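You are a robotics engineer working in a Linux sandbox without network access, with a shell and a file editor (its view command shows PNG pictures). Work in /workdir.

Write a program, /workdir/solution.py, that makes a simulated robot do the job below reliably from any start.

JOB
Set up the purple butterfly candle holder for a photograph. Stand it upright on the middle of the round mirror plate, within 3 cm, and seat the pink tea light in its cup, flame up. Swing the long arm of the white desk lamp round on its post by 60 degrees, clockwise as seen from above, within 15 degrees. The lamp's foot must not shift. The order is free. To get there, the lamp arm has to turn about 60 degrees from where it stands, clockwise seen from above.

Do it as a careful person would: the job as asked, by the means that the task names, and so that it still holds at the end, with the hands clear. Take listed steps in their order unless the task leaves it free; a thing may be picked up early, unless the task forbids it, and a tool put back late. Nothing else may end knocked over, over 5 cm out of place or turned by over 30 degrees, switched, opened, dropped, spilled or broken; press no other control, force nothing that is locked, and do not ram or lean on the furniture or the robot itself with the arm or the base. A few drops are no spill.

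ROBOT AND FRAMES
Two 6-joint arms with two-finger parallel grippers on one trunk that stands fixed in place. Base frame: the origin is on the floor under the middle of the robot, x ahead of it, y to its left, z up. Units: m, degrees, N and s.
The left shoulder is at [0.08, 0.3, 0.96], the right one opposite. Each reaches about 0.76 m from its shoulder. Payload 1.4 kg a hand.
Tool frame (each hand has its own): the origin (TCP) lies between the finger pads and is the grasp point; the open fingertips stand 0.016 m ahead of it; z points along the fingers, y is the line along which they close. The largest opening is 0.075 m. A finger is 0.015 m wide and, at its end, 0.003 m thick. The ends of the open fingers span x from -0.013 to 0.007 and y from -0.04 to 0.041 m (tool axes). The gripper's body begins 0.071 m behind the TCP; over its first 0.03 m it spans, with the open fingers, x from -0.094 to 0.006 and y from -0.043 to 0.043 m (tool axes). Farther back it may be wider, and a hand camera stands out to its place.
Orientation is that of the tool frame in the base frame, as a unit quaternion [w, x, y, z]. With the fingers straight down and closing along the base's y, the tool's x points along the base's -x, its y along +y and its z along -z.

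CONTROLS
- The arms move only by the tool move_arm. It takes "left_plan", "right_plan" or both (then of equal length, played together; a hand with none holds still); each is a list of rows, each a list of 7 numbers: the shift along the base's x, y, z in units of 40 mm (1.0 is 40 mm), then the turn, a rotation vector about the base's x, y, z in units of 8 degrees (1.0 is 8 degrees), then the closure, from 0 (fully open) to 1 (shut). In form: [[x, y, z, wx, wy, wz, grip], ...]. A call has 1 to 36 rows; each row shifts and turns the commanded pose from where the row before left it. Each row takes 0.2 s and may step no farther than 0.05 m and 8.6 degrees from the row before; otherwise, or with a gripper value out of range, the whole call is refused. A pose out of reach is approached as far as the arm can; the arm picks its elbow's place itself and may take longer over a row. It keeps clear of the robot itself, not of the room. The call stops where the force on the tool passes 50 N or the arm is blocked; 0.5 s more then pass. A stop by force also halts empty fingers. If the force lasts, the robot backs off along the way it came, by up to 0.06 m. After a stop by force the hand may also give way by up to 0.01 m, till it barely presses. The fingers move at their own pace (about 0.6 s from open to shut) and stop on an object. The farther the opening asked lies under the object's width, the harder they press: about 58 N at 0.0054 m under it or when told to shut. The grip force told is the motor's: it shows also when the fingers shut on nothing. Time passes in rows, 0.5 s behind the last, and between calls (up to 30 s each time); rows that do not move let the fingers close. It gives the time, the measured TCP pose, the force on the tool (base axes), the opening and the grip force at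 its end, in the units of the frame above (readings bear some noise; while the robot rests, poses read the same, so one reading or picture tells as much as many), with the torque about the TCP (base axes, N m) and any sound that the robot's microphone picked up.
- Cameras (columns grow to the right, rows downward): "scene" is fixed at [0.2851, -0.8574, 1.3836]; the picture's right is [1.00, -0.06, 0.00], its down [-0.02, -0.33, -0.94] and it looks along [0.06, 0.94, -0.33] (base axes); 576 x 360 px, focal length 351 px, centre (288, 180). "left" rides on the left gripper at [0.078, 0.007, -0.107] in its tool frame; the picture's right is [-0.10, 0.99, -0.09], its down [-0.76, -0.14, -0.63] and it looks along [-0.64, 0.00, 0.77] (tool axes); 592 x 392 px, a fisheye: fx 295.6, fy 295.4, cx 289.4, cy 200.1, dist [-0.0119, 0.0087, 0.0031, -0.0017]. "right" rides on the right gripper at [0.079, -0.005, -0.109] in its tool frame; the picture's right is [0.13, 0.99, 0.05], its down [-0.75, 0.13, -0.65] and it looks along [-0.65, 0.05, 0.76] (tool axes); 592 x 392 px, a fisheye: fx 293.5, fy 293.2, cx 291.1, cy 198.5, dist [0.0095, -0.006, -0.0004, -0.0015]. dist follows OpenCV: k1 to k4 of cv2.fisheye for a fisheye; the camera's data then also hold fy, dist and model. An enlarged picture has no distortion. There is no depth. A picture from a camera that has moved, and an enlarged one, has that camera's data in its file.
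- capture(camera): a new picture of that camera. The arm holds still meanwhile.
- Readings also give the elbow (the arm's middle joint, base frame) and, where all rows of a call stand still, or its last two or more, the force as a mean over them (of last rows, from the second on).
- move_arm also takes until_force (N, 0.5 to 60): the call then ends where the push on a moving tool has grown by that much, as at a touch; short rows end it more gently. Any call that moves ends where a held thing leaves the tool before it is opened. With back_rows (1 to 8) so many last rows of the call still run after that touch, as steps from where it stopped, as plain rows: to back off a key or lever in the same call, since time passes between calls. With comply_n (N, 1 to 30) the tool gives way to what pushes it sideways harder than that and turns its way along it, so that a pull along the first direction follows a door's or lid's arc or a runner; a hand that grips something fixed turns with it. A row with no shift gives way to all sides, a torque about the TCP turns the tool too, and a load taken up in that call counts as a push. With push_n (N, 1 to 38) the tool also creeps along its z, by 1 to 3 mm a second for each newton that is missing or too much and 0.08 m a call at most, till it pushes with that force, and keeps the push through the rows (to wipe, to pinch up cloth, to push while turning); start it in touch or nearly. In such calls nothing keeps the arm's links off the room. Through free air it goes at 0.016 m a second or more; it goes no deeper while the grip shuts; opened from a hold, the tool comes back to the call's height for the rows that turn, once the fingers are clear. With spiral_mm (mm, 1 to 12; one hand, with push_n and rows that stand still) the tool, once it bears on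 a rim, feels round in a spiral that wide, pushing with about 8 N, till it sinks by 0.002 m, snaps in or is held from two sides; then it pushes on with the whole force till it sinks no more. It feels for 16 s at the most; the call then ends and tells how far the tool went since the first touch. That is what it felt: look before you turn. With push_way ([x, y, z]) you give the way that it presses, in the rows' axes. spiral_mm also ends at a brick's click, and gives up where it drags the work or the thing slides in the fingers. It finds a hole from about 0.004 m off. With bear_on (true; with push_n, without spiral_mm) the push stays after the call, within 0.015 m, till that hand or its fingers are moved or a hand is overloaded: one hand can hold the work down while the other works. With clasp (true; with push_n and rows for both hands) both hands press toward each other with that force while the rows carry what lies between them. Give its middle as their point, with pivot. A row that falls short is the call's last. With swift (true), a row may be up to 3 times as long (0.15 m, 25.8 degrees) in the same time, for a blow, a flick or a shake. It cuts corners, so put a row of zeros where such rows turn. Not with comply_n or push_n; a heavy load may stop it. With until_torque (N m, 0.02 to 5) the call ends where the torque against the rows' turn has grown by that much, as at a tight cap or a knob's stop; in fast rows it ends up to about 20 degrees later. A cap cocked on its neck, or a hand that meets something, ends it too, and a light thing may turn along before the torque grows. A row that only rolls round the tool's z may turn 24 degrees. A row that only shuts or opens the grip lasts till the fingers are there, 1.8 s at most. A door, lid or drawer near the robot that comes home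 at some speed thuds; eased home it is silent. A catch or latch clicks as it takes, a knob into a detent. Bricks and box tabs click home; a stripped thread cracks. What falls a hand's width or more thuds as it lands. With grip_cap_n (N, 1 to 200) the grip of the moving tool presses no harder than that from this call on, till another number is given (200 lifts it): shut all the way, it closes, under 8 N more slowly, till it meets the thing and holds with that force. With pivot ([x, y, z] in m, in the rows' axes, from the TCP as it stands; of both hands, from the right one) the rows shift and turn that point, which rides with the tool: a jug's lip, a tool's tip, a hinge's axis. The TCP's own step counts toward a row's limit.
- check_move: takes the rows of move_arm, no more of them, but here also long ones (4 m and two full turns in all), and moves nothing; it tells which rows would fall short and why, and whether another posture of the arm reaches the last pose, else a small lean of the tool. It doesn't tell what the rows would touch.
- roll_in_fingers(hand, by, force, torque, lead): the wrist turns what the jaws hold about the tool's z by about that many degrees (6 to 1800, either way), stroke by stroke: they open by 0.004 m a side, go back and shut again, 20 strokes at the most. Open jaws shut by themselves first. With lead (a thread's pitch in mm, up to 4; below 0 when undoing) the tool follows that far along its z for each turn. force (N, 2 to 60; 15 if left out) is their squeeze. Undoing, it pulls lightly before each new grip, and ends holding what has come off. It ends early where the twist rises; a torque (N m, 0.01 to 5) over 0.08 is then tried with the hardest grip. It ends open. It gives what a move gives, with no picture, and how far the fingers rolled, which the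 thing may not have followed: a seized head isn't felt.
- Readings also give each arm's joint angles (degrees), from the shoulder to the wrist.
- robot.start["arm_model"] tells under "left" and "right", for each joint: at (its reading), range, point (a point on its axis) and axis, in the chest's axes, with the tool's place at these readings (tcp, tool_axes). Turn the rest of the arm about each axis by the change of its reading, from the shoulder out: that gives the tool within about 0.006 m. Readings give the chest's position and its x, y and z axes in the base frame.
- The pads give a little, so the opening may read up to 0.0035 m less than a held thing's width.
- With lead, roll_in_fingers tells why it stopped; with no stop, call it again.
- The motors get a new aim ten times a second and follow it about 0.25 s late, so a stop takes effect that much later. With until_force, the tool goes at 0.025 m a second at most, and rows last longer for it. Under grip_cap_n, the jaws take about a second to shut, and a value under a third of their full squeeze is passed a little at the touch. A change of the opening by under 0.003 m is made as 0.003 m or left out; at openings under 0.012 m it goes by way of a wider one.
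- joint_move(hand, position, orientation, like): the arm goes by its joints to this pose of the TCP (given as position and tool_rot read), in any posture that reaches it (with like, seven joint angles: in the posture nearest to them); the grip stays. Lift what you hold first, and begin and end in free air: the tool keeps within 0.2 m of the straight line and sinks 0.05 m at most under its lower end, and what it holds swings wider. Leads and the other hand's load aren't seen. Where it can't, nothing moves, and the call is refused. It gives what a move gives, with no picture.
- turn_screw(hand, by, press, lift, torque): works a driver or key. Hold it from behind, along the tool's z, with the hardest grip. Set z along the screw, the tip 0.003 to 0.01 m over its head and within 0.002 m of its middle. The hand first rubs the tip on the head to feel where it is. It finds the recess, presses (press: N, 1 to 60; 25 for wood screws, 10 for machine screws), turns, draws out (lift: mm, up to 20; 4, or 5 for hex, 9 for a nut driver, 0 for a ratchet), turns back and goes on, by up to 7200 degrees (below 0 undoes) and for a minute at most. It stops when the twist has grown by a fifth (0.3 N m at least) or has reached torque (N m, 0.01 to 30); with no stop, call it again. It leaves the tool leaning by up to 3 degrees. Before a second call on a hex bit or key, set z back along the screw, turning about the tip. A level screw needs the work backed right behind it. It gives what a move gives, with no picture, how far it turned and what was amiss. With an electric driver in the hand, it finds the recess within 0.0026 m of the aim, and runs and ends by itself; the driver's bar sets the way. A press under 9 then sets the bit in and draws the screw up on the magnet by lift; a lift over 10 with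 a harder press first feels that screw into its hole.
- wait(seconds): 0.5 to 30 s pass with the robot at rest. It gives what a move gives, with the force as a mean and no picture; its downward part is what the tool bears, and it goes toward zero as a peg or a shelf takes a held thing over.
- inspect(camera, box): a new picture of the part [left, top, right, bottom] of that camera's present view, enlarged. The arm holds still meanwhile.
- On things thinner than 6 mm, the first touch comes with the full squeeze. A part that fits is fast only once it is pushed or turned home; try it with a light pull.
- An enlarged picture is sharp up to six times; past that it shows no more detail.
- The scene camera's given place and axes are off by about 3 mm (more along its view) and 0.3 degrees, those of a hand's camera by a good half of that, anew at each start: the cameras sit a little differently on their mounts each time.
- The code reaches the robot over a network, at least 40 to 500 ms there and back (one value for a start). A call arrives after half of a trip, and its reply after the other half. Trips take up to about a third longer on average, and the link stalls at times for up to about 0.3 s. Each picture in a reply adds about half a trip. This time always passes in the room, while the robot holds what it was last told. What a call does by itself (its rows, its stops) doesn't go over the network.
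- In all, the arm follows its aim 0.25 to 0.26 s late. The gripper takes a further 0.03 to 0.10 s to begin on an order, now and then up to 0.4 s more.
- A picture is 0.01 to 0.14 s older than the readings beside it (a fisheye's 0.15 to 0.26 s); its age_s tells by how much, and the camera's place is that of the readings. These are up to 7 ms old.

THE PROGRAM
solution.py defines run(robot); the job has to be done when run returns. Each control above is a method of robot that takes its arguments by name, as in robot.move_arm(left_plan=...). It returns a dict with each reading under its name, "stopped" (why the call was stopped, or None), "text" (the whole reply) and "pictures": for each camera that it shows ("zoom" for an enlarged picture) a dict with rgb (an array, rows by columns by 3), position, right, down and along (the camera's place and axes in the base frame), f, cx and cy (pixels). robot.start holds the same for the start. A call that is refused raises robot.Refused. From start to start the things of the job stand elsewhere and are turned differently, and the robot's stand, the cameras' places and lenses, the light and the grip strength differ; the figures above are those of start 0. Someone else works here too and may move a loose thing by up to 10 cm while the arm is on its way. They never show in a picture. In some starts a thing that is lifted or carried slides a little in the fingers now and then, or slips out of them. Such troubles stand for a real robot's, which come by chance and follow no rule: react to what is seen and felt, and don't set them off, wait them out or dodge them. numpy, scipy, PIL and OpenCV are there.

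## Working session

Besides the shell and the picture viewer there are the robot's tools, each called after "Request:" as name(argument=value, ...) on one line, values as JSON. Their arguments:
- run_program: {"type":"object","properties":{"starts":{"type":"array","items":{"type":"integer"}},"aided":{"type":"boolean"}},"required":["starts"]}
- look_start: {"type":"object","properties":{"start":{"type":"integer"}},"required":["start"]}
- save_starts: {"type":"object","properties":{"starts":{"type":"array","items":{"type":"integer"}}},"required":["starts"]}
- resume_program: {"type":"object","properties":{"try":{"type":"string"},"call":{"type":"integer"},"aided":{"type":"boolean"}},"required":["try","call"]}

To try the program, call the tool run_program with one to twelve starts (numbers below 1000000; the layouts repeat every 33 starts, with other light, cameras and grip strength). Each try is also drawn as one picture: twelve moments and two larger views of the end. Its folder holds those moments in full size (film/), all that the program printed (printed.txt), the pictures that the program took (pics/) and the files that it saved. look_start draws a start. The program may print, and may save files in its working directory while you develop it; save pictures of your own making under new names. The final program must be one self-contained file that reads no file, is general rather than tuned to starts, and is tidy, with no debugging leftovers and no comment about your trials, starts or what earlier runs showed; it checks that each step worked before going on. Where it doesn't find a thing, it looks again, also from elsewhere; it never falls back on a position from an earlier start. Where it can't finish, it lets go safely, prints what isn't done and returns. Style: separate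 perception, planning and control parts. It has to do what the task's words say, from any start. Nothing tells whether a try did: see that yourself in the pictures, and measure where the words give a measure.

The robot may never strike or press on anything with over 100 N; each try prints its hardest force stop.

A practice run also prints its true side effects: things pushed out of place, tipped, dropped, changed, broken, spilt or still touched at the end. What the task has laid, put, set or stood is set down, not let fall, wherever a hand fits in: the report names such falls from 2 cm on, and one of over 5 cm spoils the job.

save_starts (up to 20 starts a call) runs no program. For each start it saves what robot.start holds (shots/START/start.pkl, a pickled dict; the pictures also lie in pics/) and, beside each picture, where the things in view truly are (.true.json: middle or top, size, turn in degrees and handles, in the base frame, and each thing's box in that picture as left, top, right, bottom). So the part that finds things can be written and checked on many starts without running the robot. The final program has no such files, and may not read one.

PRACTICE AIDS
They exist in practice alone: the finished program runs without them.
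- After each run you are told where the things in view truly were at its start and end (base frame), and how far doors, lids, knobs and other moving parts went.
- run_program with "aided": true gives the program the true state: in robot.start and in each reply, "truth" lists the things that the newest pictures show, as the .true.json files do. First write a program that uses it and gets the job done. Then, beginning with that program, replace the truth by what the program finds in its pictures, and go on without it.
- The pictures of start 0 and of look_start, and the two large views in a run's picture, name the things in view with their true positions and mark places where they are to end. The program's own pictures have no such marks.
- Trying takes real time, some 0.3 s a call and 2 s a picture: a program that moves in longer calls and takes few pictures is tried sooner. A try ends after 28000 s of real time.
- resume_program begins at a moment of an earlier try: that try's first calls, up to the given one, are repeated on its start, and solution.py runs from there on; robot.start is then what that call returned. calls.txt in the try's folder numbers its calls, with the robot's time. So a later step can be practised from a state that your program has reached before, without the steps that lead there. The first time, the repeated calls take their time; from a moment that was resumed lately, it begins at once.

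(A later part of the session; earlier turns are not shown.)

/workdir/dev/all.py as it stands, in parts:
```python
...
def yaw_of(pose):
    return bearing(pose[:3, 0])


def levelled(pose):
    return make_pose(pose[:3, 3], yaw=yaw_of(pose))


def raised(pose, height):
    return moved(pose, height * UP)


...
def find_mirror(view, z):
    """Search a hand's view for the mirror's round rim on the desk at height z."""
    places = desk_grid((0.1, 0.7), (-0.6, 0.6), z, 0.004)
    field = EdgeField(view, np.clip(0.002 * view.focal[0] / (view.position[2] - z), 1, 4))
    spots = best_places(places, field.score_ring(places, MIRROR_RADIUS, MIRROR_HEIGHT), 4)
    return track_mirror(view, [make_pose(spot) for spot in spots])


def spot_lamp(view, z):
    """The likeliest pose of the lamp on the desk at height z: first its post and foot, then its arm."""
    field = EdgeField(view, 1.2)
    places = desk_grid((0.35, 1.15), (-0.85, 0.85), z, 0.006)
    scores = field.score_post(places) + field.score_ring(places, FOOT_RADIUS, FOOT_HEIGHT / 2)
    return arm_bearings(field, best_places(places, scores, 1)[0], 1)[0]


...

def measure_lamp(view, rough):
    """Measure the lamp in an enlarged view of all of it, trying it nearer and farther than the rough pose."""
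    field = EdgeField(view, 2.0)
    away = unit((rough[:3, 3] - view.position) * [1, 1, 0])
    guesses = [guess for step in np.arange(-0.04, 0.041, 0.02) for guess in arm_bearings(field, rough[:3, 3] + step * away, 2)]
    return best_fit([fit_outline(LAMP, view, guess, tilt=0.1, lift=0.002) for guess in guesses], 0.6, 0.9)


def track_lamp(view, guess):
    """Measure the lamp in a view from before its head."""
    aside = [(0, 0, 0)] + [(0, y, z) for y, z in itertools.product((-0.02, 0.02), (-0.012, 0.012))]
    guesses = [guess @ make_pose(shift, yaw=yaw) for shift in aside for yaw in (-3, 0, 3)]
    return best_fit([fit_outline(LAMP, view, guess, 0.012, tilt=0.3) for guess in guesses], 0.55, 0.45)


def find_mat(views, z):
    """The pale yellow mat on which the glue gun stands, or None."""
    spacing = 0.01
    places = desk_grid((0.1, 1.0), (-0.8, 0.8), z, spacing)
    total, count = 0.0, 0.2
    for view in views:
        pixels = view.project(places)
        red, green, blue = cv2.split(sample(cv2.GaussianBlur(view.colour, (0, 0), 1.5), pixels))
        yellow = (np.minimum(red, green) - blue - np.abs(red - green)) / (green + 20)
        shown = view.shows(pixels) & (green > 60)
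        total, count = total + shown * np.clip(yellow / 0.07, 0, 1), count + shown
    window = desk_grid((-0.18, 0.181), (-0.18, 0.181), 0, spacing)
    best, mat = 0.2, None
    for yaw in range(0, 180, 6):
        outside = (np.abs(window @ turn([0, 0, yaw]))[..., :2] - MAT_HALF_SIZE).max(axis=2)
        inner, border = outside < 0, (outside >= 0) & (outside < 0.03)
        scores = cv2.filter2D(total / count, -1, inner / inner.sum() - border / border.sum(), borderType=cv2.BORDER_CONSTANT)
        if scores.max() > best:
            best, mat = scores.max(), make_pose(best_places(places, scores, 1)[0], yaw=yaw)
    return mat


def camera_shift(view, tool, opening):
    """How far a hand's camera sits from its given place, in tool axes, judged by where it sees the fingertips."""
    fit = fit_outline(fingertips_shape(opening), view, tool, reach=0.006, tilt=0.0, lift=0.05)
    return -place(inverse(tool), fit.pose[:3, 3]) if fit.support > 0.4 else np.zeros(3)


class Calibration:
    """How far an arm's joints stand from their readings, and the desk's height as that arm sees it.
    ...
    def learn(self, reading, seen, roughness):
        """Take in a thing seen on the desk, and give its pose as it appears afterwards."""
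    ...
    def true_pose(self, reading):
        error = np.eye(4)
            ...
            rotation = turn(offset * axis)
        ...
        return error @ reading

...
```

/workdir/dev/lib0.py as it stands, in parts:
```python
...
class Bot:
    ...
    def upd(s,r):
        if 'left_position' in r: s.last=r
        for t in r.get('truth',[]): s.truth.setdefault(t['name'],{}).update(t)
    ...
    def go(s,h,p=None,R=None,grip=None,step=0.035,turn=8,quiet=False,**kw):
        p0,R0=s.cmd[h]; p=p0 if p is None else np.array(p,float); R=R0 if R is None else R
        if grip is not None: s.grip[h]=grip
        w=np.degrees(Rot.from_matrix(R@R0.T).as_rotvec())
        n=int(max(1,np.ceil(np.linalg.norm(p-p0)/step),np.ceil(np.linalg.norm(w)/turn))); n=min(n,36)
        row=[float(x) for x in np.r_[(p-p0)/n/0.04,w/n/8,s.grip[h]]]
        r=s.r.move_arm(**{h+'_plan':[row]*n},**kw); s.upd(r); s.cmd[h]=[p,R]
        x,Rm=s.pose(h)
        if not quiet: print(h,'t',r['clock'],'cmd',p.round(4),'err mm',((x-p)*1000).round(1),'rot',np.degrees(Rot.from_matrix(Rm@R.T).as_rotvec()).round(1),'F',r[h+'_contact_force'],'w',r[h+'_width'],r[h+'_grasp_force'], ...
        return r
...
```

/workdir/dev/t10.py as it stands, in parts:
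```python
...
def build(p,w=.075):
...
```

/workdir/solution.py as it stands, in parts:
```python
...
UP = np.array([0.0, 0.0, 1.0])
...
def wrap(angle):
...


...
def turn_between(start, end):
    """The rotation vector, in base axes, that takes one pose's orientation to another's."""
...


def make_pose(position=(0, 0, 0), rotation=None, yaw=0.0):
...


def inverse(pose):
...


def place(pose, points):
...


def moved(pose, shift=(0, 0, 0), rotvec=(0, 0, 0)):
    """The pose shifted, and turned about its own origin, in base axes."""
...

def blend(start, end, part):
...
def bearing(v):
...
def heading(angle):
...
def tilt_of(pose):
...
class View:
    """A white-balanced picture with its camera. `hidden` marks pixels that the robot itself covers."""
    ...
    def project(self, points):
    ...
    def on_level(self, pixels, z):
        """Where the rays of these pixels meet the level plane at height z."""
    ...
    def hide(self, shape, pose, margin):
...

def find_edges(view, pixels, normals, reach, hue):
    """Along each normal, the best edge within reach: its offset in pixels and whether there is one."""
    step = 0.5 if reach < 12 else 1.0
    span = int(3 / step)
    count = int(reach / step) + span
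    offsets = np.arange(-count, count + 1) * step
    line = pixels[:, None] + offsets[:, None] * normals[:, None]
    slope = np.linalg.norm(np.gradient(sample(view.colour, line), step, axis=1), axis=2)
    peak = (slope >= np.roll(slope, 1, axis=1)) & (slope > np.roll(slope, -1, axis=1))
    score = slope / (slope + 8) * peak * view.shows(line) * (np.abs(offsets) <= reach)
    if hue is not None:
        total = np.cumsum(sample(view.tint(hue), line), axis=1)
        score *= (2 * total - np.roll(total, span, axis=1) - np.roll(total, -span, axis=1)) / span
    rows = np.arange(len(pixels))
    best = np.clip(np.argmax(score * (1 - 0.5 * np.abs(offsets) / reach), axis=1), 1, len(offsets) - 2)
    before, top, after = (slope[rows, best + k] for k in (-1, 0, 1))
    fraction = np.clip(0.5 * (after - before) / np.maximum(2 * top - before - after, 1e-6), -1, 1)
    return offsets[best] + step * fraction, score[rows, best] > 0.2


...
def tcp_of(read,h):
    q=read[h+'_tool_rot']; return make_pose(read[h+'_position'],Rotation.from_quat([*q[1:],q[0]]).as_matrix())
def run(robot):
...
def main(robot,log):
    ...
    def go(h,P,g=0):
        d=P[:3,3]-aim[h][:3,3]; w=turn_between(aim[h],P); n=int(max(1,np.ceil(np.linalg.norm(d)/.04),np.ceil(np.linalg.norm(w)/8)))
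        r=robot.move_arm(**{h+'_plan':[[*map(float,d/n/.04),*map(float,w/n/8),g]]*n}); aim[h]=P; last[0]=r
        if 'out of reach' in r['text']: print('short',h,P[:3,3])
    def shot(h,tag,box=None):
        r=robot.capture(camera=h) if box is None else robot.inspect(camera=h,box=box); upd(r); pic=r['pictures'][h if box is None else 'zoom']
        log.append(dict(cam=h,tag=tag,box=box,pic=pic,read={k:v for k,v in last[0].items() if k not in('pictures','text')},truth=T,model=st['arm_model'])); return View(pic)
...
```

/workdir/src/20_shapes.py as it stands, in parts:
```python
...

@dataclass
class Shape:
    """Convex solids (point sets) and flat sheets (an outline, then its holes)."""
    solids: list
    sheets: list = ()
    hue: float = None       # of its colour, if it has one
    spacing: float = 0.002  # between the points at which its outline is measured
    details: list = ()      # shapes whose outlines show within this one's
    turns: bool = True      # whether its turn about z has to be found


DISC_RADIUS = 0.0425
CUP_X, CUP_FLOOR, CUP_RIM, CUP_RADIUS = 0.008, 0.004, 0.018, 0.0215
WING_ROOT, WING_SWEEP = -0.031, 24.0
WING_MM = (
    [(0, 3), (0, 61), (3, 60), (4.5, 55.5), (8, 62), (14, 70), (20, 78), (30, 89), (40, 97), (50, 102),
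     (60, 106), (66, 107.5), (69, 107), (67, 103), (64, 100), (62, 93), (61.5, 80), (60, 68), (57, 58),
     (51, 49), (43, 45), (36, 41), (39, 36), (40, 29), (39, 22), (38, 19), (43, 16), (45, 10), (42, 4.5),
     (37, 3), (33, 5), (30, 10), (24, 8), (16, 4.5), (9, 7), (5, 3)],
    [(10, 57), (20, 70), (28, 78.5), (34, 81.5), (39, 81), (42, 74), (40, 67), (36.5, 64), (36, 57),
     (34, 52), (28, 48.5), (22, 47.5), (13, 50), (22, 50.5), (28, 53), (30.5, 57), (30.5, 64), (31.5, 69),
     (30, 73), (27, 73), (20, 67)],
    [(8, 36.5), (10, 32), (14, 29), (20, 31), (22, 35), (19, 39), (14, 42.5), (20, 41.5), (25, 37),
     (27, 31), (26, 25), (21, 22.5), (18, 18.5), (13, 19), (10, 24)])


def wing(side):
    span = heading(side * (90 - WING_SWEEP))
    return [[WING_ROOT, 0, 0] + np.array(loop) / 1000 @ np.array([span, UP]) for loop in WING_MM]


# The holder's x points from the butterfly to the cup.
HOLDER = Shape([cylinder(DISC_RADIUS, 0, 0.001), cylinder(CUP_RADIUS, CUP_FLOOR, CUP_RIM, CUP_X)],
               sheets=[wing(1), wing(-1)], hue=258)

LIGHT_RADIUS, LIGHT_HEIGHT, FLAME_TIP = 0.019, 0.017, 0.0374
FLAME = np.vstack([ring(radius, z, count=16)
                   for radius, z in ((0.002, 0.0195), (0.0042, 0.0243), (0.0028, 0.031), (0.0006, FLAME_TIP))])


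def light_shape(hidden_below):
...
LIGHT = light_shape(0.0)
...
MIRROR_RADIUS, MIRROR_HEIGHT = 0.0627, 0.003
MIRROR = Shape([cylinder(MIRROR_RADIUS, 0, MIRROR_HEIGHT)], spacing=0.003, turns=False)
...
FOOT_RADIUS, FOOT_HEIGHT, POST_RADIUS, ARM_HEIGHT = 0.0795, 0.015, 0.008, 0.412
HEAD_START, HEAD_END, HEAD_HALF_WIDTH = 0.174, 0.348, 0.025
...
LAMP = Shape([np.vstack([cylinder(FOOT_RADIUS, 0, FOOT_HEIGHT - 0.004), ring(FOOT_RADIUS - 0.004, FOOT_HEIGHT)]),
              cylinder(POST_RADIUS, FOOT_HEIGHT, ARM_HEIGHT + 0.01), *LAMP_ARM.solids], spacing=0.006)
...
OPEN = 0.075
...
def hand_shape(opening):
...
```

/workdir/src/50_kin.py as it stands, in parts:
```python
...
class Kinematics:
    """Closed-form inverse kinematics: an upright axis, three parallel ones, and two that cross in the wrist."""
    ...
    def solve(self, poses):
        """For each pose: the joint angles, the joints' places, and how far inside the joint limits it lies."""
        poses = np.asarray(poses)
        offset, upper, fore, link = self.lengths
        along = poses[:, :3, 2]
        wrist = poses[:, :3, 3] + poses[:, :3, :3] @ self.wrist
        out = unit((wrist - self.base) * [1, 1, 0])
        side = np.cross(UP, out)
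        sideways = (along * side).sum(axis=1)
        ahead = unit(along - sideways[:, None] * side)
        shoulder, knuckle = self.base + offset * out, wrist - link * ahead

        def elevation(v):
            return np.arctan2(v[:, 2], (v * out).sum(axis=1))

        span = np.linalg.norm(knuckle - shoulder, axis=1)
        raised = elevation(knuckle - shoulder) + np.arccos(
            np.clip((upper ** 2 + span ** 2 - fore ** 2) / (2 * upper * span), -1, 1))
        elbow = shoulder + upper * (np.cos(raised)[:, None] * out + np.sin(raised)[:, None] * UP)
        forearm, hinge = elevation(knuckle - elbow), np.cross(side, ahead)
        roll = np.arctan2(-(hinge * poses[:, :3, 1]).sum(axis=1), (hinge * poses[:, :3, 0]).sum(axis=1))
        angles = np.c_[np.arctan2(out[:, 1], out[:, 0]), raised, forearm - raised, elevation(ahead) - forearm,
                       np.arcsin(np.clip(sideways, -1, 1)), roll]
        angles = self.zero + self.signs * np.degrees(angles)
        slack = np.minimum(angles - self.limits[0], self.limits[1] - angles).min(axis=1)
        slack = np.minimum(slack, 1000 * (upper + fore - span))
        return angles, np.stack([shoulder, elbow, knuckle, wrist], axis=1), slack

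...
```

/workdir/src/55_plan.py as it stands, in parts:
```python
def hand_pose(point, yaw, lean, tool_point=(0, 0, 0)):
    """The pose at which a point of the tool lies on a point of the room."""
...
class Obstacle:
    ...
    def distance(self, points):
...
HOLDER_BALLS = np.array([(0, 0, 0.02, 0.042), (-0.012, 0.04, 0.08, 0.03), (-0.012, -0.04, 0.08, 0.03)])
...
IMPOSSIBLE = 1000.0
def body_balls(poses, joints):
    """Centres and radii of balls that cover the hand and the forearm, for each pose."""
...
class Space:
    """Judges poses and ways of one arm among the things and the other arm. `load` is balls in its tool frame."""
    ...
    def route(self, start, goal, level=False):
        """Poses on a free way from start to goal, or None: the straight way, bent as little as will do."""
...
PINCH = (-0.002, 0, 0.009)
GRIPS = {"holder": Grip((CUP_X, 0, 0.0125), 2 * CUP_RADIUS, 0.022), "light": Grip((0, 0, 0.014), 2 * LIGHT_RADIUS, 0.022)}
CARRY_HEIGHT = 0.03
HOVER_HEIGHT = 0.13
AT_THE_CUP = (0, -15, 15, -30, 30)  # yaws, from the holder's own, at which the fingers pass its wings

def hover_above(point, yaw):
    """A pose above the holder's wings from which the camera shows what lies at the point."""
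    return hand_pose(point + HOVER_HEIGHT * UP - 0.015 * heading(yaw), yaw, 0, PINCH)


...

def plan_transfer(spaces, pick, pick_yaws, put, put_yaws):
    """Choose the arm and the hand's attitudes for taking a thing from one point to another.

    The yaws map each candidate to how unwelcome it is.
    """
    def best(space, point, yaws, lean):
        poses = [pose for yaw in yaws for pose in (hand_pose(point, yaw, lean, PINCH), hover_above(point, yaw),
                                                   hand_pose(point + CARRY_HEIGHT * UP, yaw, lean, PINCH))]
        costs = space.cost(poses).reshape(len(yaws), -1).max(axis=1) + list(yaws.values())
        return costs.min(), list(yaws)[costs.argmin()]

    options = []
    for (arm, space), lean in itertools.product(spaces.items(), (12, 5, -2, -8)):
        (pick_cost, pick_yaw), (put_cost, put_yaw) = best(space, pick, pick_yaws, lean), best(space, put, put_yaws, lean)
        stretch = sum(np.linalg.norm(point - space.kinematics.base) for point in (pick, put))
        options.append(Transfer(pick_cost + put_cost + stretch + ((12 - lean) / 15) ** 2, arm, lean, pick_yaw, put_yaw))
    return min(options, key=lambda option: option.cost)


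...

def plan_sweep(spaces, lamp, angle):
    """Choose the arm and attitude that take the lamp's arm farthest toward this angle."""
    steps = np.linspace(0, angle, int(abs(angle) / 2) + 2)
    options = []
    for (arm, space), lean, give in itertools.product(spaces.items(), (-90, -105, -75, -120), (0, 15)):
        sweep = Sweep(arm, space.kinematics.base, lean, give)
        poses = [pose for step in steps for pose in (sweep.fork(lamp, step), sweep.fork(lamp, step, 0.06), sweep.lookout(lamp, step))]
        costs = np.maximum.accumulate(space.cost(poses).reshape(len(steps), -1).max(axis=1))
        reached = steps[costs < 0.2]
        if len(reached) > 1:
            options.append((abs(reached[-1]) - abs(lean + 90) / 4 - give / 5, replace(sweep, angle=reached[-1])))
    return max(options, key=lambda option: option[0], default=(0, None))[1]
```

```bash
cd /workdir && python - <<'E'
s=open('src/50_kin.py').read()
s=s.replace("1000 * (upper + fore - span)","400 * (upper + fore - span)")
open('src/50_kin.py','w').write(s)
s=open('src/55_plan.py').read()
s=s[:s.index("def hover_above(")]+'''@dataclass
class Reach:
    """A hand's attitude at a point where it takes or puts a thing, and on its way there from above."""
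    yaw: float
    lean: float
    hover_lean: float
    cost: float = 0.0

    def at(self, point):
        return hand_pose(point, self.yaw, self.lean, PINCH)

    def above(self, point):
        """Higher than the holder's wings, with the point in the camera's view."""
        return hand_pose(point + HOVER_HEIGHT * UP - (0.015 - self.hover_lean / 500) * heading(self.yaw),
                         self.yaw, self.hover_lean, PINCH)


def plan_reach(space, point, yaws, lean):
    """The best attitude at a point. `yaws` maps each candidate yaw to how unwelcome it is."""
    options = [Reach(yaw, lean, hover_lean, dislike - hover_lean / 100)
               for (yaw, dislike), hover_lean in itertools.product(yaws.items(), (0, -12, -24))]
    poses = [pose for option in options
             for pose in (option.at(point), option.at(point + CARRY_HEIGHT * UP), option.above(point))]
    for option, cost in zip(options, space.cost(poses).reshape(len(options), -1).max(axis=1)):
        option.cost += cost
    return min(options, key=lambda option: option.cost)


@dataclass
class Transfer:
    arm: str
    pick: Reach
    put: Reach
    cost: float


def plan_transfer(spaces, start, pick_yaws, end, put_yaws):
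    """Choose the arm and the hand's attitudes for taking a thing from one point to another."""
    options = []
    for (arm, space), lean in itertools.product(spaces.items(), (12, 5, -2, -8)):
        pick, put = plan_reach(space, start, pick_yaws, lean), plan_reach(space, end, put_yaws, lean)
        stretch = sum(np.linalg.norm(point - space.kinematics.base) for point in (start, end))
        options.append(Transfer(arm, pick, put, pick.cost + put.cost + stretch + ((12 - lean) / 12) ** 2))
    return min(options, key=lambda option: option.cost)


FORK = (-0.016, 0, -0.006)  # the tool's point that lies in the lamp's head when the open fingers straddle its end
FORK_RADIUS = HEAD_END - 0.022
FORK_PLAY = np.degrees((OPEN / 2 - HEAD_HALF_WIDTH) / FORK_RADIUS)


@dataclass
class Sweep:
    """How an arm's open fingers stand to the lamp's head, and how far they take it round."""
    arm: str
    base: np.ndarray
    lean: float
    skew: float  # how far the hand may turn from the head's line toward the arm's own
    angle: float = 0.0

    def _line(self, lamp, skew):
        point, inward = place(lamp, [FORK_RADIUS, 0, ARM_HEIGHT]), yaw_of(lamp) + 180
        return point, inward + np.clip(wrap(bearing(point - self.base) - inward) / 2, -skew, skew)

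    def astride(self, lamp):
        return hand_pose(*self._line(lamp, self.skew), self.lean, FORK)

    def before(self, lamp):
        return moved(self.astride(lamp), 0.075 * lamp[:3, 0])

    def lookout(self, lamp):
        point, yaw = self._line(lamp, 40)
        return hand_pose(point - 0.12 * heading(yaw) - 0.02 * UP, yaw, -82, FORK)


def turned(pose, angle):
    return pose @ make_pose(yaw=angle)


def plan_sweep(spaces, lamp, angle):
    """Choose an arm and attitude that take the lamp's arm round by this angle, or else a good half of it."""
    steps = np.linspace(0, angle, 21)
    options = []
    for (arm, space), lean, skew in itertools.product(spaces.items(), (-90, -105, -75, -120), (0, 10, 20)):
        sweep = Sweep(arm, space.kinematics.base, lean, skew)
        poses = [pose(turned(lamp, step)) for step in steps for pose in (sweep.astride, sweep.before, sweep.lookout)]
        costs = np.maximum.accumulate(space.cost(poses).reshape(len(steps), -1).max(axis=1))
        for last, dislike in ((20, 0), (12, 2), (9, 3), (6, 4), (3, 5)):
            options.append((10 * costs[last] + dislike + abs(lean + 90) / 20 + (skew / 15) ** 2,
                            replace(sweep, angle=steps[last])))
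    cost, sweep = min(options, key=lambda option: option[0])
    return sweep if cost < IMPOSSIBLE else None


'''
open('src/55_plan.py','w').write(s)
E
cat > src/70_control.py <<'E'
# ======================================================================================
# Control
# ======================================================================================

ROW_TIME, ROW_SHIFT, ROW_TURN, MAX_ROWS = 0.2, 0.04, 8.0, 36
FAST, STEADY, SLOW = 0.18, 0.08, 0.03


class Setback(Exception):
    """A step didn't work; the job goes on from a fresh look at everything."""


def enlarge(robot, camera, view, points):
    """An enlarged picture of the part of a view that holds these points, or None if it doesn't show them."""
    pixels = view.project(points)
    low, high = np.clip([pixels.min(axis=0) - 20, pixels.max(axis=0) + 20], 0, view.size).astype(int)
    if (high - low).min() < 30:
        return None
    return robot.inspect(camera=camera, box=[*low.tolist(), *high.tolist()])["pictures"]["zoom"]


class Arm:
    """One arm with its hand's camera. Its poses are true ones: the readings, corrected by the calibration."""

    def __init__(self, robot, name, chest):
        self.robot, self.name = robot, name
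        self.closure = 0.0
        self._read(robot.start)
        self.kinematics = Kinematics(robot.start["arm_model"][name], chest)
        self.calibration = Calibration(self.kinematics, self.reading)
        self.camera = View(robot.start["pictures"][name])
        self.camera.pose = inverse(self.reading) @ self.camera.pose
        self.camera_shift = np.zeros(3)

    def _read(self, reply):
        w, x, y, z = reply[f"{self.name}_tool_rot"]
        self.reading = make_pose(reply[f"{self.name}_position"], Rotation.from_quat([x, y, z, w]).as_matrix())
        self.opening = reply[f"{self.name}_width"]

    @property
    def pose(self):
        return self.calibration.true_pose(self.reading)

    def _play(self, rows, **options):
        for first in range(0, len(rows), MAX_ROWS):
            plan = [[*map(float, row), self.closure] for row in rows[first:first + MAX_ROWS]]
            reply = self.robot.move_arm(**{f"{self.name}_plan": plan}, **options)
            self._read(reply)
            if reply["stopped"] or "out of reach" in reply["text"]:
                raise Setback(f"the {self.name} arm stopped: {reply['stopped'] or 'out of reach'}")

    def follow(self, poses, speed):
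        """Move through the poses. Steps count from the readings, so the joints' give is made up for."""
        rows, last = [], self.reading
        for pose in map(self.calibration.reading_at, poses):
            shift, rotation = pose[:3, 3] - last[:3, 3], turn_between(last, pose)
            count = int(max(np.linalg.norm(shift) / (speed * ROW_TIME), np.linalg.norm(rotation) / ROW_TURN)) + 1
            rows += [np.r_[shift / ROW_SHIFT, rotation / ROW_TURN] / count] * count
            last = pose
        self._play(rows + [np.zeros(6)])

    def settle(self, pose, tolerance=0.0012):
        """Move to a nearby pose and trim what the joints' friction leaves."""
        self.follow([pose], STEADY)
        for _ in range(4):
            if distance(self.pose, pose) < tolerance:
                break
            self.follow([blend(self.pose, pose, 0.75)], SLOW)

    def set_opening(self, width, force=25):
        self.closure = float(np.clip(1 - width / OPEN, 0, 1))
        self._play([np.zeros(6)] * 3, grip_cap_n=force)

    def _view(self, picture):
        view = View(picture)
        view.pose = self.pose @ make_pose(self.camera_shift) @ inverse(self.reading) @ view.pose
        view.hide(hand_shape(self.opening), self.pose, 0.0012)
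        return view

    def view(self):
        return self._view(self.robot.capture(camera=self.name)["pictures"][self.name])

    def close_view(self, points):
        picture = enlarge(self.robot, self.name, self.camera, place(inverse(self.pose), points))
        return self._view(picture) if picture else self.view()

    def align_camera(self):
        view = View(self.robot.capture(camera=self.name)["pictures"][self.name])
        self.camera_shift = camera_shift(view, self.reading, self.opening)


E
cat > src/90_job.py <<'E'
# ======================================================================================
# The job
# ======================================================================================

SWING = -60.0
SHAPES = {"holder": HOLDER, "mirror": MIRROR, "light": LIGHT}
FINDERS = {"holder": find_holder, "mirror": find_mirror, "light": find_light}
TRACKERS = {"holder": track_holder, "mirror": track_mirror, "light": track_light}
ROUGHNESS = {"holder": 1.0, "mirror": 2.5, "light": 2.0}


class Job:
    def __init__(self, robot):
        self.robot = robot
        chest = make_pose(robot.start["chest position"], np.array(robot.start["chest axes"]).T)
        self.arms = {name: Arm(robot, name, chest) for name in ("left", "right")}
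        self.things = {"platform": chest}

    # ---- moving about

    def other(self, arm):
        return self.arms["left" if arm.name == "right" else "right"]

    def space(self, arm, without=(), **options):
        return Space(arm.kinematics, {name: pose for name, pose in self.things.items() if name not in without}, **options)

    def spaces(self, without):
        return {name: self.space(arm, without) for name, arm in self.arms.items()}

    def travel(self, arm, goal, speed=FAST, without=(), level=False, **options):
        other = self.other(arm)
        balls = body_balls(other.pose[None], other.kinematics.solve([other.pose])[1])
        way = self.space(arm, without, other_arm=balls, **options).route(arm.pose, goal, level)
        if way is None:
            raise Setback(f"the {arm.name} arm finds no free way")
        arm.follow(way, speed)

    def station(self, arm, ahead, aside, yaw=0.0, lean=-3.0):
        """A pose well above the desk; `aside` and `yaw` count outward for either arm."""
        side = np.sign(arm.kinematics.base[1])
        return hand_pose([ahead, side * aside, arm.kinematics.base[2] + 0.04], side * yaw, lean)

    def park(self, arm):
        goal = self.station(arm, 0.24, 0.34)
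        if distance(arm.pose, goal) > 0.02:
            self.travel(arm, goal)

    # ---- looking

    @property
    def desk(self):
        return np.mean([arm.calibration.desk for arm in self.arms.values()])

    def survey(self):
        """Find the holder, the mirror and the tea light afresh, from as many stations as it takes."""
        nearest, views = {}, []
        for station in ((0.25, 0.17), (0.22, 0.34), (0.36, 0.2, -20, -15), (0.36, 0.34, 10, -15)):
            for arm in self.arms.values():
                self.travel(arm, self.station(arm, *station))
            for arm in self.arms.values():
                view = arm.view()
                views.append(view)
                for name, find in FINDERS.items():
                    fit = find(view, arm.calibration.desk)
                    if fit is None:
                        continue
                    in_hand = inverse(arm.pose) @ view.pose
                    away = np.linalg.norm(fit.pose[:3, 3] - view.position)
                    pose = arm.calibration.learn(arm.reading, fit.pose, ROUGHNESS[name] ** 2 * away / 0.3)
                    view.pose = arm.pose @ in_hand
                    if away < nearest.get(name, np.inf):
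                        nearest[name] = away
                        spot = view.on_level(view.project(pose[:3, 3]), arm.calibration.desk)
                        self.things[name] = make_pose(spot, yaw=yaw_of(pose))
            if len(nearest) == len(FINDERS):
                return views
        raise Setback("not found: " + ", ".join(set(FINDERS) - set(nearest)))

    def measure(self, arm, name, expected):
        """A thing's pose by a close look with this hand, or None if it isn't near where it is expected."""
        shape = SHAPES[name]
        view = arm.close_view(place(expected, 1.15 * shape.points))
        fit = TRACKERS[name](view, [expected])
        return fit.pose if fit else None

    def locate(self, arm, name, base=0.0, search=True):
        """Measure a standing thing anew. Gives how far it is from where it was thought to be."""
        before = guess = self.things[name]
        if search:
            fit = FINDERS[name](arm.view(), arm.calibration.desk + base)
            guess = fit.pose if fit else before
        pose = self.measure(arm, name, guess)
        if pose is None or tilt_of(pose) > 12:
            raise Setback(f"the {name} isn't where it was")
        pose = arm.calibration.learn(arm.reading, raised(pose, -base), ROUGHNESS[name])
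        self.things[name] = raised(levelled(pose), base)
        return distance(before, self.things[name])

    def scene_view(self):
        return View(self.robot.capture(camera="scene")["pictures"]["scene"])

    def find_lamp(self, view):
        rough = spot_lamp(view, self.desk)
        picture = enlarge(self.robot, "scene", view, place(rough, LAMP.points))
        fit = picture and measure_lamp(View(picture), rough)
        if not fit:
            raise Setback("the lamp isn't found")
        self.things["lamp"] = levelled(fit.pose)

    # ---- the lamp

    def face_lamp(self, arm, sweep):
        self.travel(arm, sweep.lookout(self.things["lamp"]))
        fit = track_lamp(arm.view(), self.things["lamp"])
        if fit is None:
            raise Setback("the lamp's head isn't where it was")
        head = place(fit.pose, [FORK_RADIUS, 0, ARM_HEIGHT])
        self.things["lamp"] = make_pose(head, yaw=yaw_of(fit.pose)) @ make_pose([-FORK_RADIUS, 0, -ARM_HEIGHT])
        return self.things["lamp"]

    def swing_lamp(self):
        goal = None
        for _ in range(5):
            lamp = self.things["lamp"]
            missing = SWING if goal is None else wrap(goal - yaw_of(lamp))
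            if abs(missing) < 5:
                return
            sweep = plan_sweep(self.spaces(["lamp"]), lamp, missing + np.sign(missing) * FORK_PLAY)
            if sweep is None:
                raise Setback("the lamp's head is out of reach")
            arm = self.arms[sweep.arm]
            self.park(self.other(arm))
            arm.set_opening(OPEN)
            lamp = self.face_lamp(arm, sweep)
            if goal is None:
                goal = yaw_of(lamp) + SWING
            self.travel(arm, sweep.before(lamp), STEADY)
            arm.settle(sweep.before(lamp), 0.003)
            arm.follow([sweep.astride(lamp)], STEADY)
            arm.follow([sweep.astride(turned(lamp, angle)) for angle in np.linspace(0, sweep.angle, 16)[1:]], STEADY)
            self.things["lamp"] = turned(lamp, sweep.angle - np.sign(sweep.angle) * FORK_PLAY)
            arm.follow([sweep.astride(self.things["lamp"]), sweep.before(self.things["lamp"])], STEADY)
            self.face_lamp(arm, sweep)

    # ---- the holder and the tea light

    def pick(self, arm, name, reach):
        """Take a thing and lift it. Gives its pose in the hand."""
        grip = GRIPS[name]
        self.park(self.other(arm))
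        self.travel(arm, reach.above(place(self.things[name], grip.point)))
        arm.set_opening(grip.width + 0.02)
        if self.locate(arm, name) > 0.03:
            raise Setback(f"the {name} has been moved")
        ready = reach.at(place(self.things[name], grip.point) + grip.clearance * UP)
        self.lower(arm, ready)
        if self.locate(arm, name, search=False) > 0.012:
            raise Setback(f"the {name} has been moved")
        grasp = reach.at(place(self.things[name], grip.point))
        arm.follow([raised(grasp, 0.8 * grip.clearance), raised(grasp, 0.004)], SLOW)
        arm.settle(grasp)
        arm.set_opening(0)
        if abs(arm.opening - grip.width) > 0.005:
            raise Setback(f"the fingers missed the {name}")
        in_hand = inverse(arm.pose) @ self.things[name]
        arm.settle(raised(grasp, CARRY_HEIGHT), 0.003)
        return self.check_hold(arm, name, in_hand)

    def lower(self, arm, pose):
        part = blend(arm.pose, pose, 0.4)
        part[:2, 3] = pose[:2, 3]
        arm.follow([part, pose], STEADY)

    def check_hold(self, arm, name, in_hand):
        pose = self.measure(arm, name, arm.pose @ in_hand) if arm.opening > GRIPS[name].width / 2 else None
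        if pose is None:
            raise Setback(f"the {name} has slipped")
        return inverse(arm.pose) @ pose

    def release(self, arm, name, reach):
        arm.set_opening(GRIPS[name].width + 0.014)
        above = reach.above(place(arm.pose, PINCH))
        part = blend(arm.pose, above, 0.6)
        part[:2, 3] = arm.pose[:2, 3]
        arm.follow([raised(arm.pose, 0.025), part, above], STEADY)

    def stand_holder(self):
        holder, grip = self.things["holder"], GRIPS["holder"]
        plan = plan_transfer(self.spaces(["holder"]), place(holder, grip.point), {yaw_of(holder) + d: (d / 25) ** 2 for d in AT_THE_CUP},
                             place(self.things["mirror"], grip.point), {d: (d / 50) ** 2 for d in range(-60, 61, 15)})
        if plan.cost > IMPOSSIBLE:
            raise Setback("the holder is out of reach")
        arm = self.arms[plan.arm]
        in_hand = self.pick(arm, "holder", plan.pick)
        yaw = yaw_of(arm.pose @ in_hand) + plan.put.yaw - plan.pick.yaw

        def target():
            return make_pose(self.things["mirror"][:3, 3] + MIRROR_HEIGHT * UP, yaw=yaw) @ inverse(in_hand)

        over = target()
        over[2, 3] = arm.pose[2, 3]
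        load = np.c_[place(in_hand, HOLDER_BALLS[:, :3]), HOLDER_BALLS[:, 3]]
        self.travel(arm, over, STEADY, without=["holder"], level=True, load=load)
        in_hand = self.check_hold(arm, "holder", in_hand)
        view = arm.view()
        view.hide(HOLDER, arm.pose @ in_hand, 0.002)
        fit = find_mirror(view, arm.calibration.desk)
        if fit:
            self.things["mirror"] = levelled(fit.pose)
        self.things["mirror"][2, 3] = arm.calibration.desk
        arm.settle(raised(target(), 0.008), 0.002)
        arm.follow([raised(target(), -0.002)], SLOW)
        self.things["holder"] = levelled(arm.pose @ in_hand)
        self.release(arm, "holder", plan.put)
        self.locate(arm, "holder", MIRROR_HEIGHT, search=False)

    def seat_light(self):
        holder, grip = self.things["holder"], GRIPS["light"]
        plan = plan_transfer(self.spaces(["light", "holder"]), place(self.things["light"], grip.point), {d: (d / 120) ** 2 for d in range(-180, 180, 15)},
                             place(holder, [CUP_X, 0, 0.028]), {yaw_of(holder) + d: (d / 25) ** 2 for d in AT_THE_CUP})
        if plan.cost > IMPOSSIBLE:
            raise Setback("the tea light is out of reach")
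        arm = self.arms[plan.arm]
        in_hand = self.pick(arm, "light", plan.pick)
        yaw = yaw_of(arm.pose @ in_hand) + plan.put.yaw - plan.pick.yaw

        def target(height, ahead=0.0):
            return make_pose(place(self.things["holder"], [CUP_X + ahead, 0, CUP_RIM + height]), yaw=yaw) @ inverse(in_hand)

        over = target(0, 0.03)
        over[2, 3] = arm.pose[2, 3] + 0.003
        self.travel(arm, over, STEADY, without=["light"], level=True)
        in_hand = self.check_hold(arm, "light", in_hand)
        self.locate(arm, "holder", MIRROR_HEIGHT)
        arm.settle(target(0.008), 0.002)
        in_hand = self.check_hold(arm, "light", in_hand)
        self.locate(arm, "holder", MIRROR_HEIGHT, search=False)
        for _ in range(14):
            off = (arm.pose - target(0))[:3, 3]
            print('   off', (1000 * off).round(1))
            if off[2] < -0.0035:
                break
            lower = np.linalg.norm(off[:2]) < 0.0009 or off[2] > 0.005 or off[2] < -0.0015
            arm.follow([blend(arm.pose, target(off[2] - 0.003 if lower else 0.003), 0.8)], SLOW)
        self.release(arm, "light", plan.put)
        self.locate(arm, "holder", MIRROR_HEIGHT, search=False)

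    def work(self):
        for arm in self.arms.values():
            arm.follow([raised(arm.pose, 0.1)], FAST)
            arm.align_camera()
        views = self.survey()
        scene = self.scene_view()
        mat = find_mat(views + [scene], self.desk)
        if mat is not None:
            self.things["mat"] = mat
        self.find_lamp(scene)
        for step in (self.swing_lamp, self.stand_holder, self.seat_light):
            step()
        self.survey()


def run(robot):
    Job(robot).work()
E
python - <<'E'
s=open('/workdir/src/20_shapes.py').read()
s=s.replace("""has to be found
""","""has to be found

    @property
    def points(self):
        return np.vstack([*self.solids, *(sheet[0] for sheet in self.sheets)])
""")
open('/workdir/src/20_shapes.py','w').write(s)
E
cat > dev/tail.py <<'E'


# ---- development logging
import pickle, sys, traceback, time
np.set_printoptions(suppress=True, linewidth=200, precision=3)
_LOG = []; _TXT = []; _S = dict(truth={}, clock=0, job=None)
def _note(*a): _TXT.append('%5.0f ' % _S['clock'] + ' '.join(str(x) for x in a))
def _pp(p): return '%s yaw %.1f tilt %.1f' % ((1000 * p[:3, 3]).round(1), yaw_of(p), tilt_of(p))
class _Proxy:
    def __init__(self, robot): self._r = robot; self.start = robot.start; self.Refused = robot.Refused; self._last = robot.start; self._n = 0
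    def __getattr__(self, name):
        def call(**k):
            r = getattr(self._r, name)(**k); self._n += 1
            _S['clock'] = r.get('clock', _S['clock'])
            for t in r.get('truth') or []: _S['truth'] = {**_S['truth'], t['name']: t}
            if 'left_position' in r: self._last = r
            who = '>'.join(f.name for f in traceback.extract_stack()[:-1] if f.filename == __file__ and f.name[0] != '_' and f.name not in ('run', 'work', 'call', 'wrapped'))
            if name == 'move_arm':
                h = 'left' if 'left_plan' in k else 'right'
                extra = [l for l in r['text'].splitlines() if not l.startswith(('left_', 'right_', 'clock', 'chest'))]
                _note('#%d' % self._n, h[0], who, len(k[h + '_plan']), np.round(r[h + '_position'], 4) * 1000, 'F', r[h + '_contact_force'], 'w', r[h + '_width'], r[h + '_grasp_force'], r['stopped'] or '', *extra)
            for cam, pic in (r.get('pictures') or {}).items():
                pic['index'] = len(_LOG); _note('#%d' % self._n, 'pic', len(_LOG), k, who)
                _LOG.append(dict(cam=k.get('camera'), tag=who, box=k.get('box'), pic=pic, read={a: b for a, b in self._last.items() if a not in ('pictures', 'text', 'truth')}, truth=_S['truth'], calls=[]))
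            return r
        return call
_init = View.__init__
def _vinit(self, picture): _init(self, picture); self.index = picture.get('index')
View.__init__ = _vinit
def _wrap(name):
    fn = globals()[name]
    def wrapped(view, *a, **k):
        _S['depth'] = _S.get('depth', 0) + 1; t = time.time()
        try: r = fn(view, *a, **k)
        finally: _S['depth'] -= 1
        if _S['depth'] == 0:
            _note('    ', name, view.index, '%.1fs' % (time.time() - t), 'None' if r is None else '%s sup %.2f len %.2f' % (_pp(r.pose), r.support, r.length) if isinstance(r, Fit) else _pp(r) if np.shape(r) == (4, 4) else r)
            ok = lambda x: not isinstance(x, Shape)
            _LOG[view.index]['calls'].append(dict(name=name, pose=view.pose.copy(), hidden=np.packbits(view.hidden), args=[x for x in a if ok(x)], kw={n: x for n, x in k.items() if ok(x)}, result=r.pose if isinstance(r, Fit) else r))
        return r
    globals()[name] = wrapped
    for table in (FINDERS, TRACKERS):
        for key in table:
            if table[key] is fn: table[key] = wrapped
for _n in [n for n in list(globals()) if n.startswith(('track_', 'find_', 'spot_', 'measure_', 'camera_shift')) and n not in ('find_mat', 'find_edges')]: _wrap(_n)
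def _wrap2(name):
    fn = globals()[name]
    def wrapped(*a, **k):
        r = fn(*a, **k); _note('    ', name, _pp(r) if np.shape(r) == (4, 4) else r); return r
    globals()[name] = wrapped
for _n in ('plan_transfer', 'plan_sweep', 'find_mat'): _wrap2(_n)
_print = print
def print(*a): _note('PRINT', *a); (_print(*a) if not str(a[0]).startswith(' ') else None)
_run = run
def run(robot):
    try: _run(_Proxy(robot))
    except Exception: print(traceback.format_exc()[-700:])
    finally:
        pickle.dump(_LOG, open('log.pkl', 'wb')); open('trace.txt', 'w').write('\n'.join(_TXT).replace('np.float64', '') + '\n')
E
cat > build.sh <<'E'
#!/bin/sh
cd /workdir
if [ "$1" = final ]; then cat src/*.py > solution.py; else cat src/*.py dev/tail.py $1 > solution.py; fi
python -c "import solution" && rm -rf __pycache__
E
chmod +x build.sh && ./build.sh
```

```text
(no output)
```

Request:
run_program(starts=[5], aided=true)

```text
start 5: the program ran to its end; ended at 179 s after 111 calls; force stops 0; side effects: none; picture: runs/009_start5/film.png
truly, at the start (base frame, m): plain butterfly candle holder middle [0.356, -0.222, 0.819], turned -75.0 degrees; mirror candle plate top [0.318, 0.044, 0.768], turned 43.0 degrees; pink battery tea light middle [0.389, 0.337, 0.784], turned 83.0 degrees; plain holder cup top [0.363, -0.22, 0.769], turned -67.0 degrees; lamp arm middle [0.729, -0.083, 1.177], turned to 50.0 degrees (shut -60.0, open 60.0); hot glue stick middle [0.468, 0.374, 0.769], turned 77.0 degrees; hot glue stick middle [0.535, 0.321, 0.77], turned 140.0 degrees; hot glue stick middle [0.548, 0.165, 0.878], turned 21.0 degrees; glue gun switch middle [0.567, 0.172, 0.898], slid to 0.0 (shut 0.0, open 0.007); cordless glue gun middle [0.603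, 0.186, 0.831], turned 21.0 degrees; glue gun trigger middle [0.585, 0.179, 0.843], slid to -0.0 (shut 0.0, open 0.008); silicone glue mat middle [0.586, 0.219, 0.766], turned -77.0 degrees; mirror candle plate middle [0.318, 0.044, 0.767], turned 43.0 degrees; hot glue stick middle [0.497, -0.024, 0.771], turned -102.0 degrees; hot glue stick middle [0.485, -0.02, 0.771], turned -102.0 degrees; hot glue stick middle [0.474, -0.015, 0.771], turned -102.0 degrees
truly, at the end (base frame, m): plain butterfly candle holder middle [0.32, 0.044, 0.822], turned -85.0 degrees; mirror candle plate top [0.318, 0.044, 0.768], turned 43.0 degrees; pink battery tea light middle [0.325, 0.047, 0.796], turned 40.0 degrees; plain holder cup top [0.328, 0.045, 0.772], turned -77.0 degrees; lamp arm middle [0.715, 0.155, 1.177], turned to -11.2 degrees (shut -60.0, open 60.0); hot glue stick middle [0.468, 0.374, 0.769], turned 77.0 degrees; hot glue stick middle [0.548, 0.165, 0.878], turned 21.0 degrees; glue gun switch middle [0.567, 0.172, 0.898], slid to 0.0 (shut 0.0, open 0.007); hot glue stick middle [0.535, 0.321, 0.77], turned 140.0 degrees; glue gun trigger middle [0.585, 0.179, 0.843], slid to -0.0 (shut 0.0, open 0.008); cordless glue gun middle [0.603, 0.186, 0.831], turned 21.0 degrees; silicone glue mat middle [0.586, 0.219, 0.766], turned -77.0 degrees; mirror candle plate middle [0.318, 0.044, 0.767], turned 43.0 degrees; jewelled butterfly candle holder middle [0.574, 0.556, 0.784], turned 135.0 degrees; hot glue stick middle [0.485, -0.02, 0.771], turned -102.0 degrees; hot glue stick middle [0.474, -0.015, 0.771], turned -102.0 degrees
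truly, parts that move: lamp arm turns from -60 (shut) to 60 (open) degrees: 50 at the start, -11.9 to 50 on the way, -11.2 at the end; glue gun switch slides from 0 (shut) to 7 (open) mm: 0 at the start, 0 to 0 on the way, 0 at the end; glue gun trigger slides from 0 (shut) to 8 (open) mm: -0 at the start, -0 to -0 on the way, -0 at the end; spray paint button slides from 0 (shut) to 2 (open) mm: -0 at the start, -0 to -0 on the way, -0 at the end; lamp key slides from 0 (shut) to 2 (open) mm: -0 at the start, -0 to -0 on the way, -0 at the end
Traceback (most recent call last):
  File "solution.py", line 1342, in run
    try: _run(_Proxy(robot))
         ~~~~^^^^^^^^^^^^^^^
  File "solution.py", line 1286, in run
    Job(robot).work()
    ~~~~~~~~~~~~~~~^^
  File "solution.py", line 1282, in work
    self.survey()
    ~~~~~~~~~~~^^
  File "solution.py", line 1099, in survey
    raise Setback("not found: " + ", ".join(set(FINDERS) - set(nearest)))
<run_path>.Setback: not found: light
```

```bash
cd /workdir && wc -l src/*.py dev/tail.py && cat build.sh && ls runs runs/009_start5
```

```text
  110 src/10_base.py
   94 src/20_shapes.py
  242 src/30_perception.py
  198 src/35_search.py
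   67 src/50_kin.py
  220 src/55_plan.py
   91 src/70_control.py
  264 src/90_job.py
   59 dev/tail.py
 1345 total
#!/bin/sh
cd /workdir
if [ "$1" = final ]; then cat src/*.py > solution.py; else cat src/*.py dev/tail.py $1 > solution.py; fi
python -c "import solution" && rm -rf __pycache__
runs:
003_start3
004_start34
005_start5
006_start24
006_start57
007_start1
007_start11
007_start13
007_start18
007_start2
007_start3
007_start4
007_start8
009_start5

runs/009_start5:
calls.txt
film
film.png
log.pkl
pics
printed.txt
solution.py
trace.txt
```

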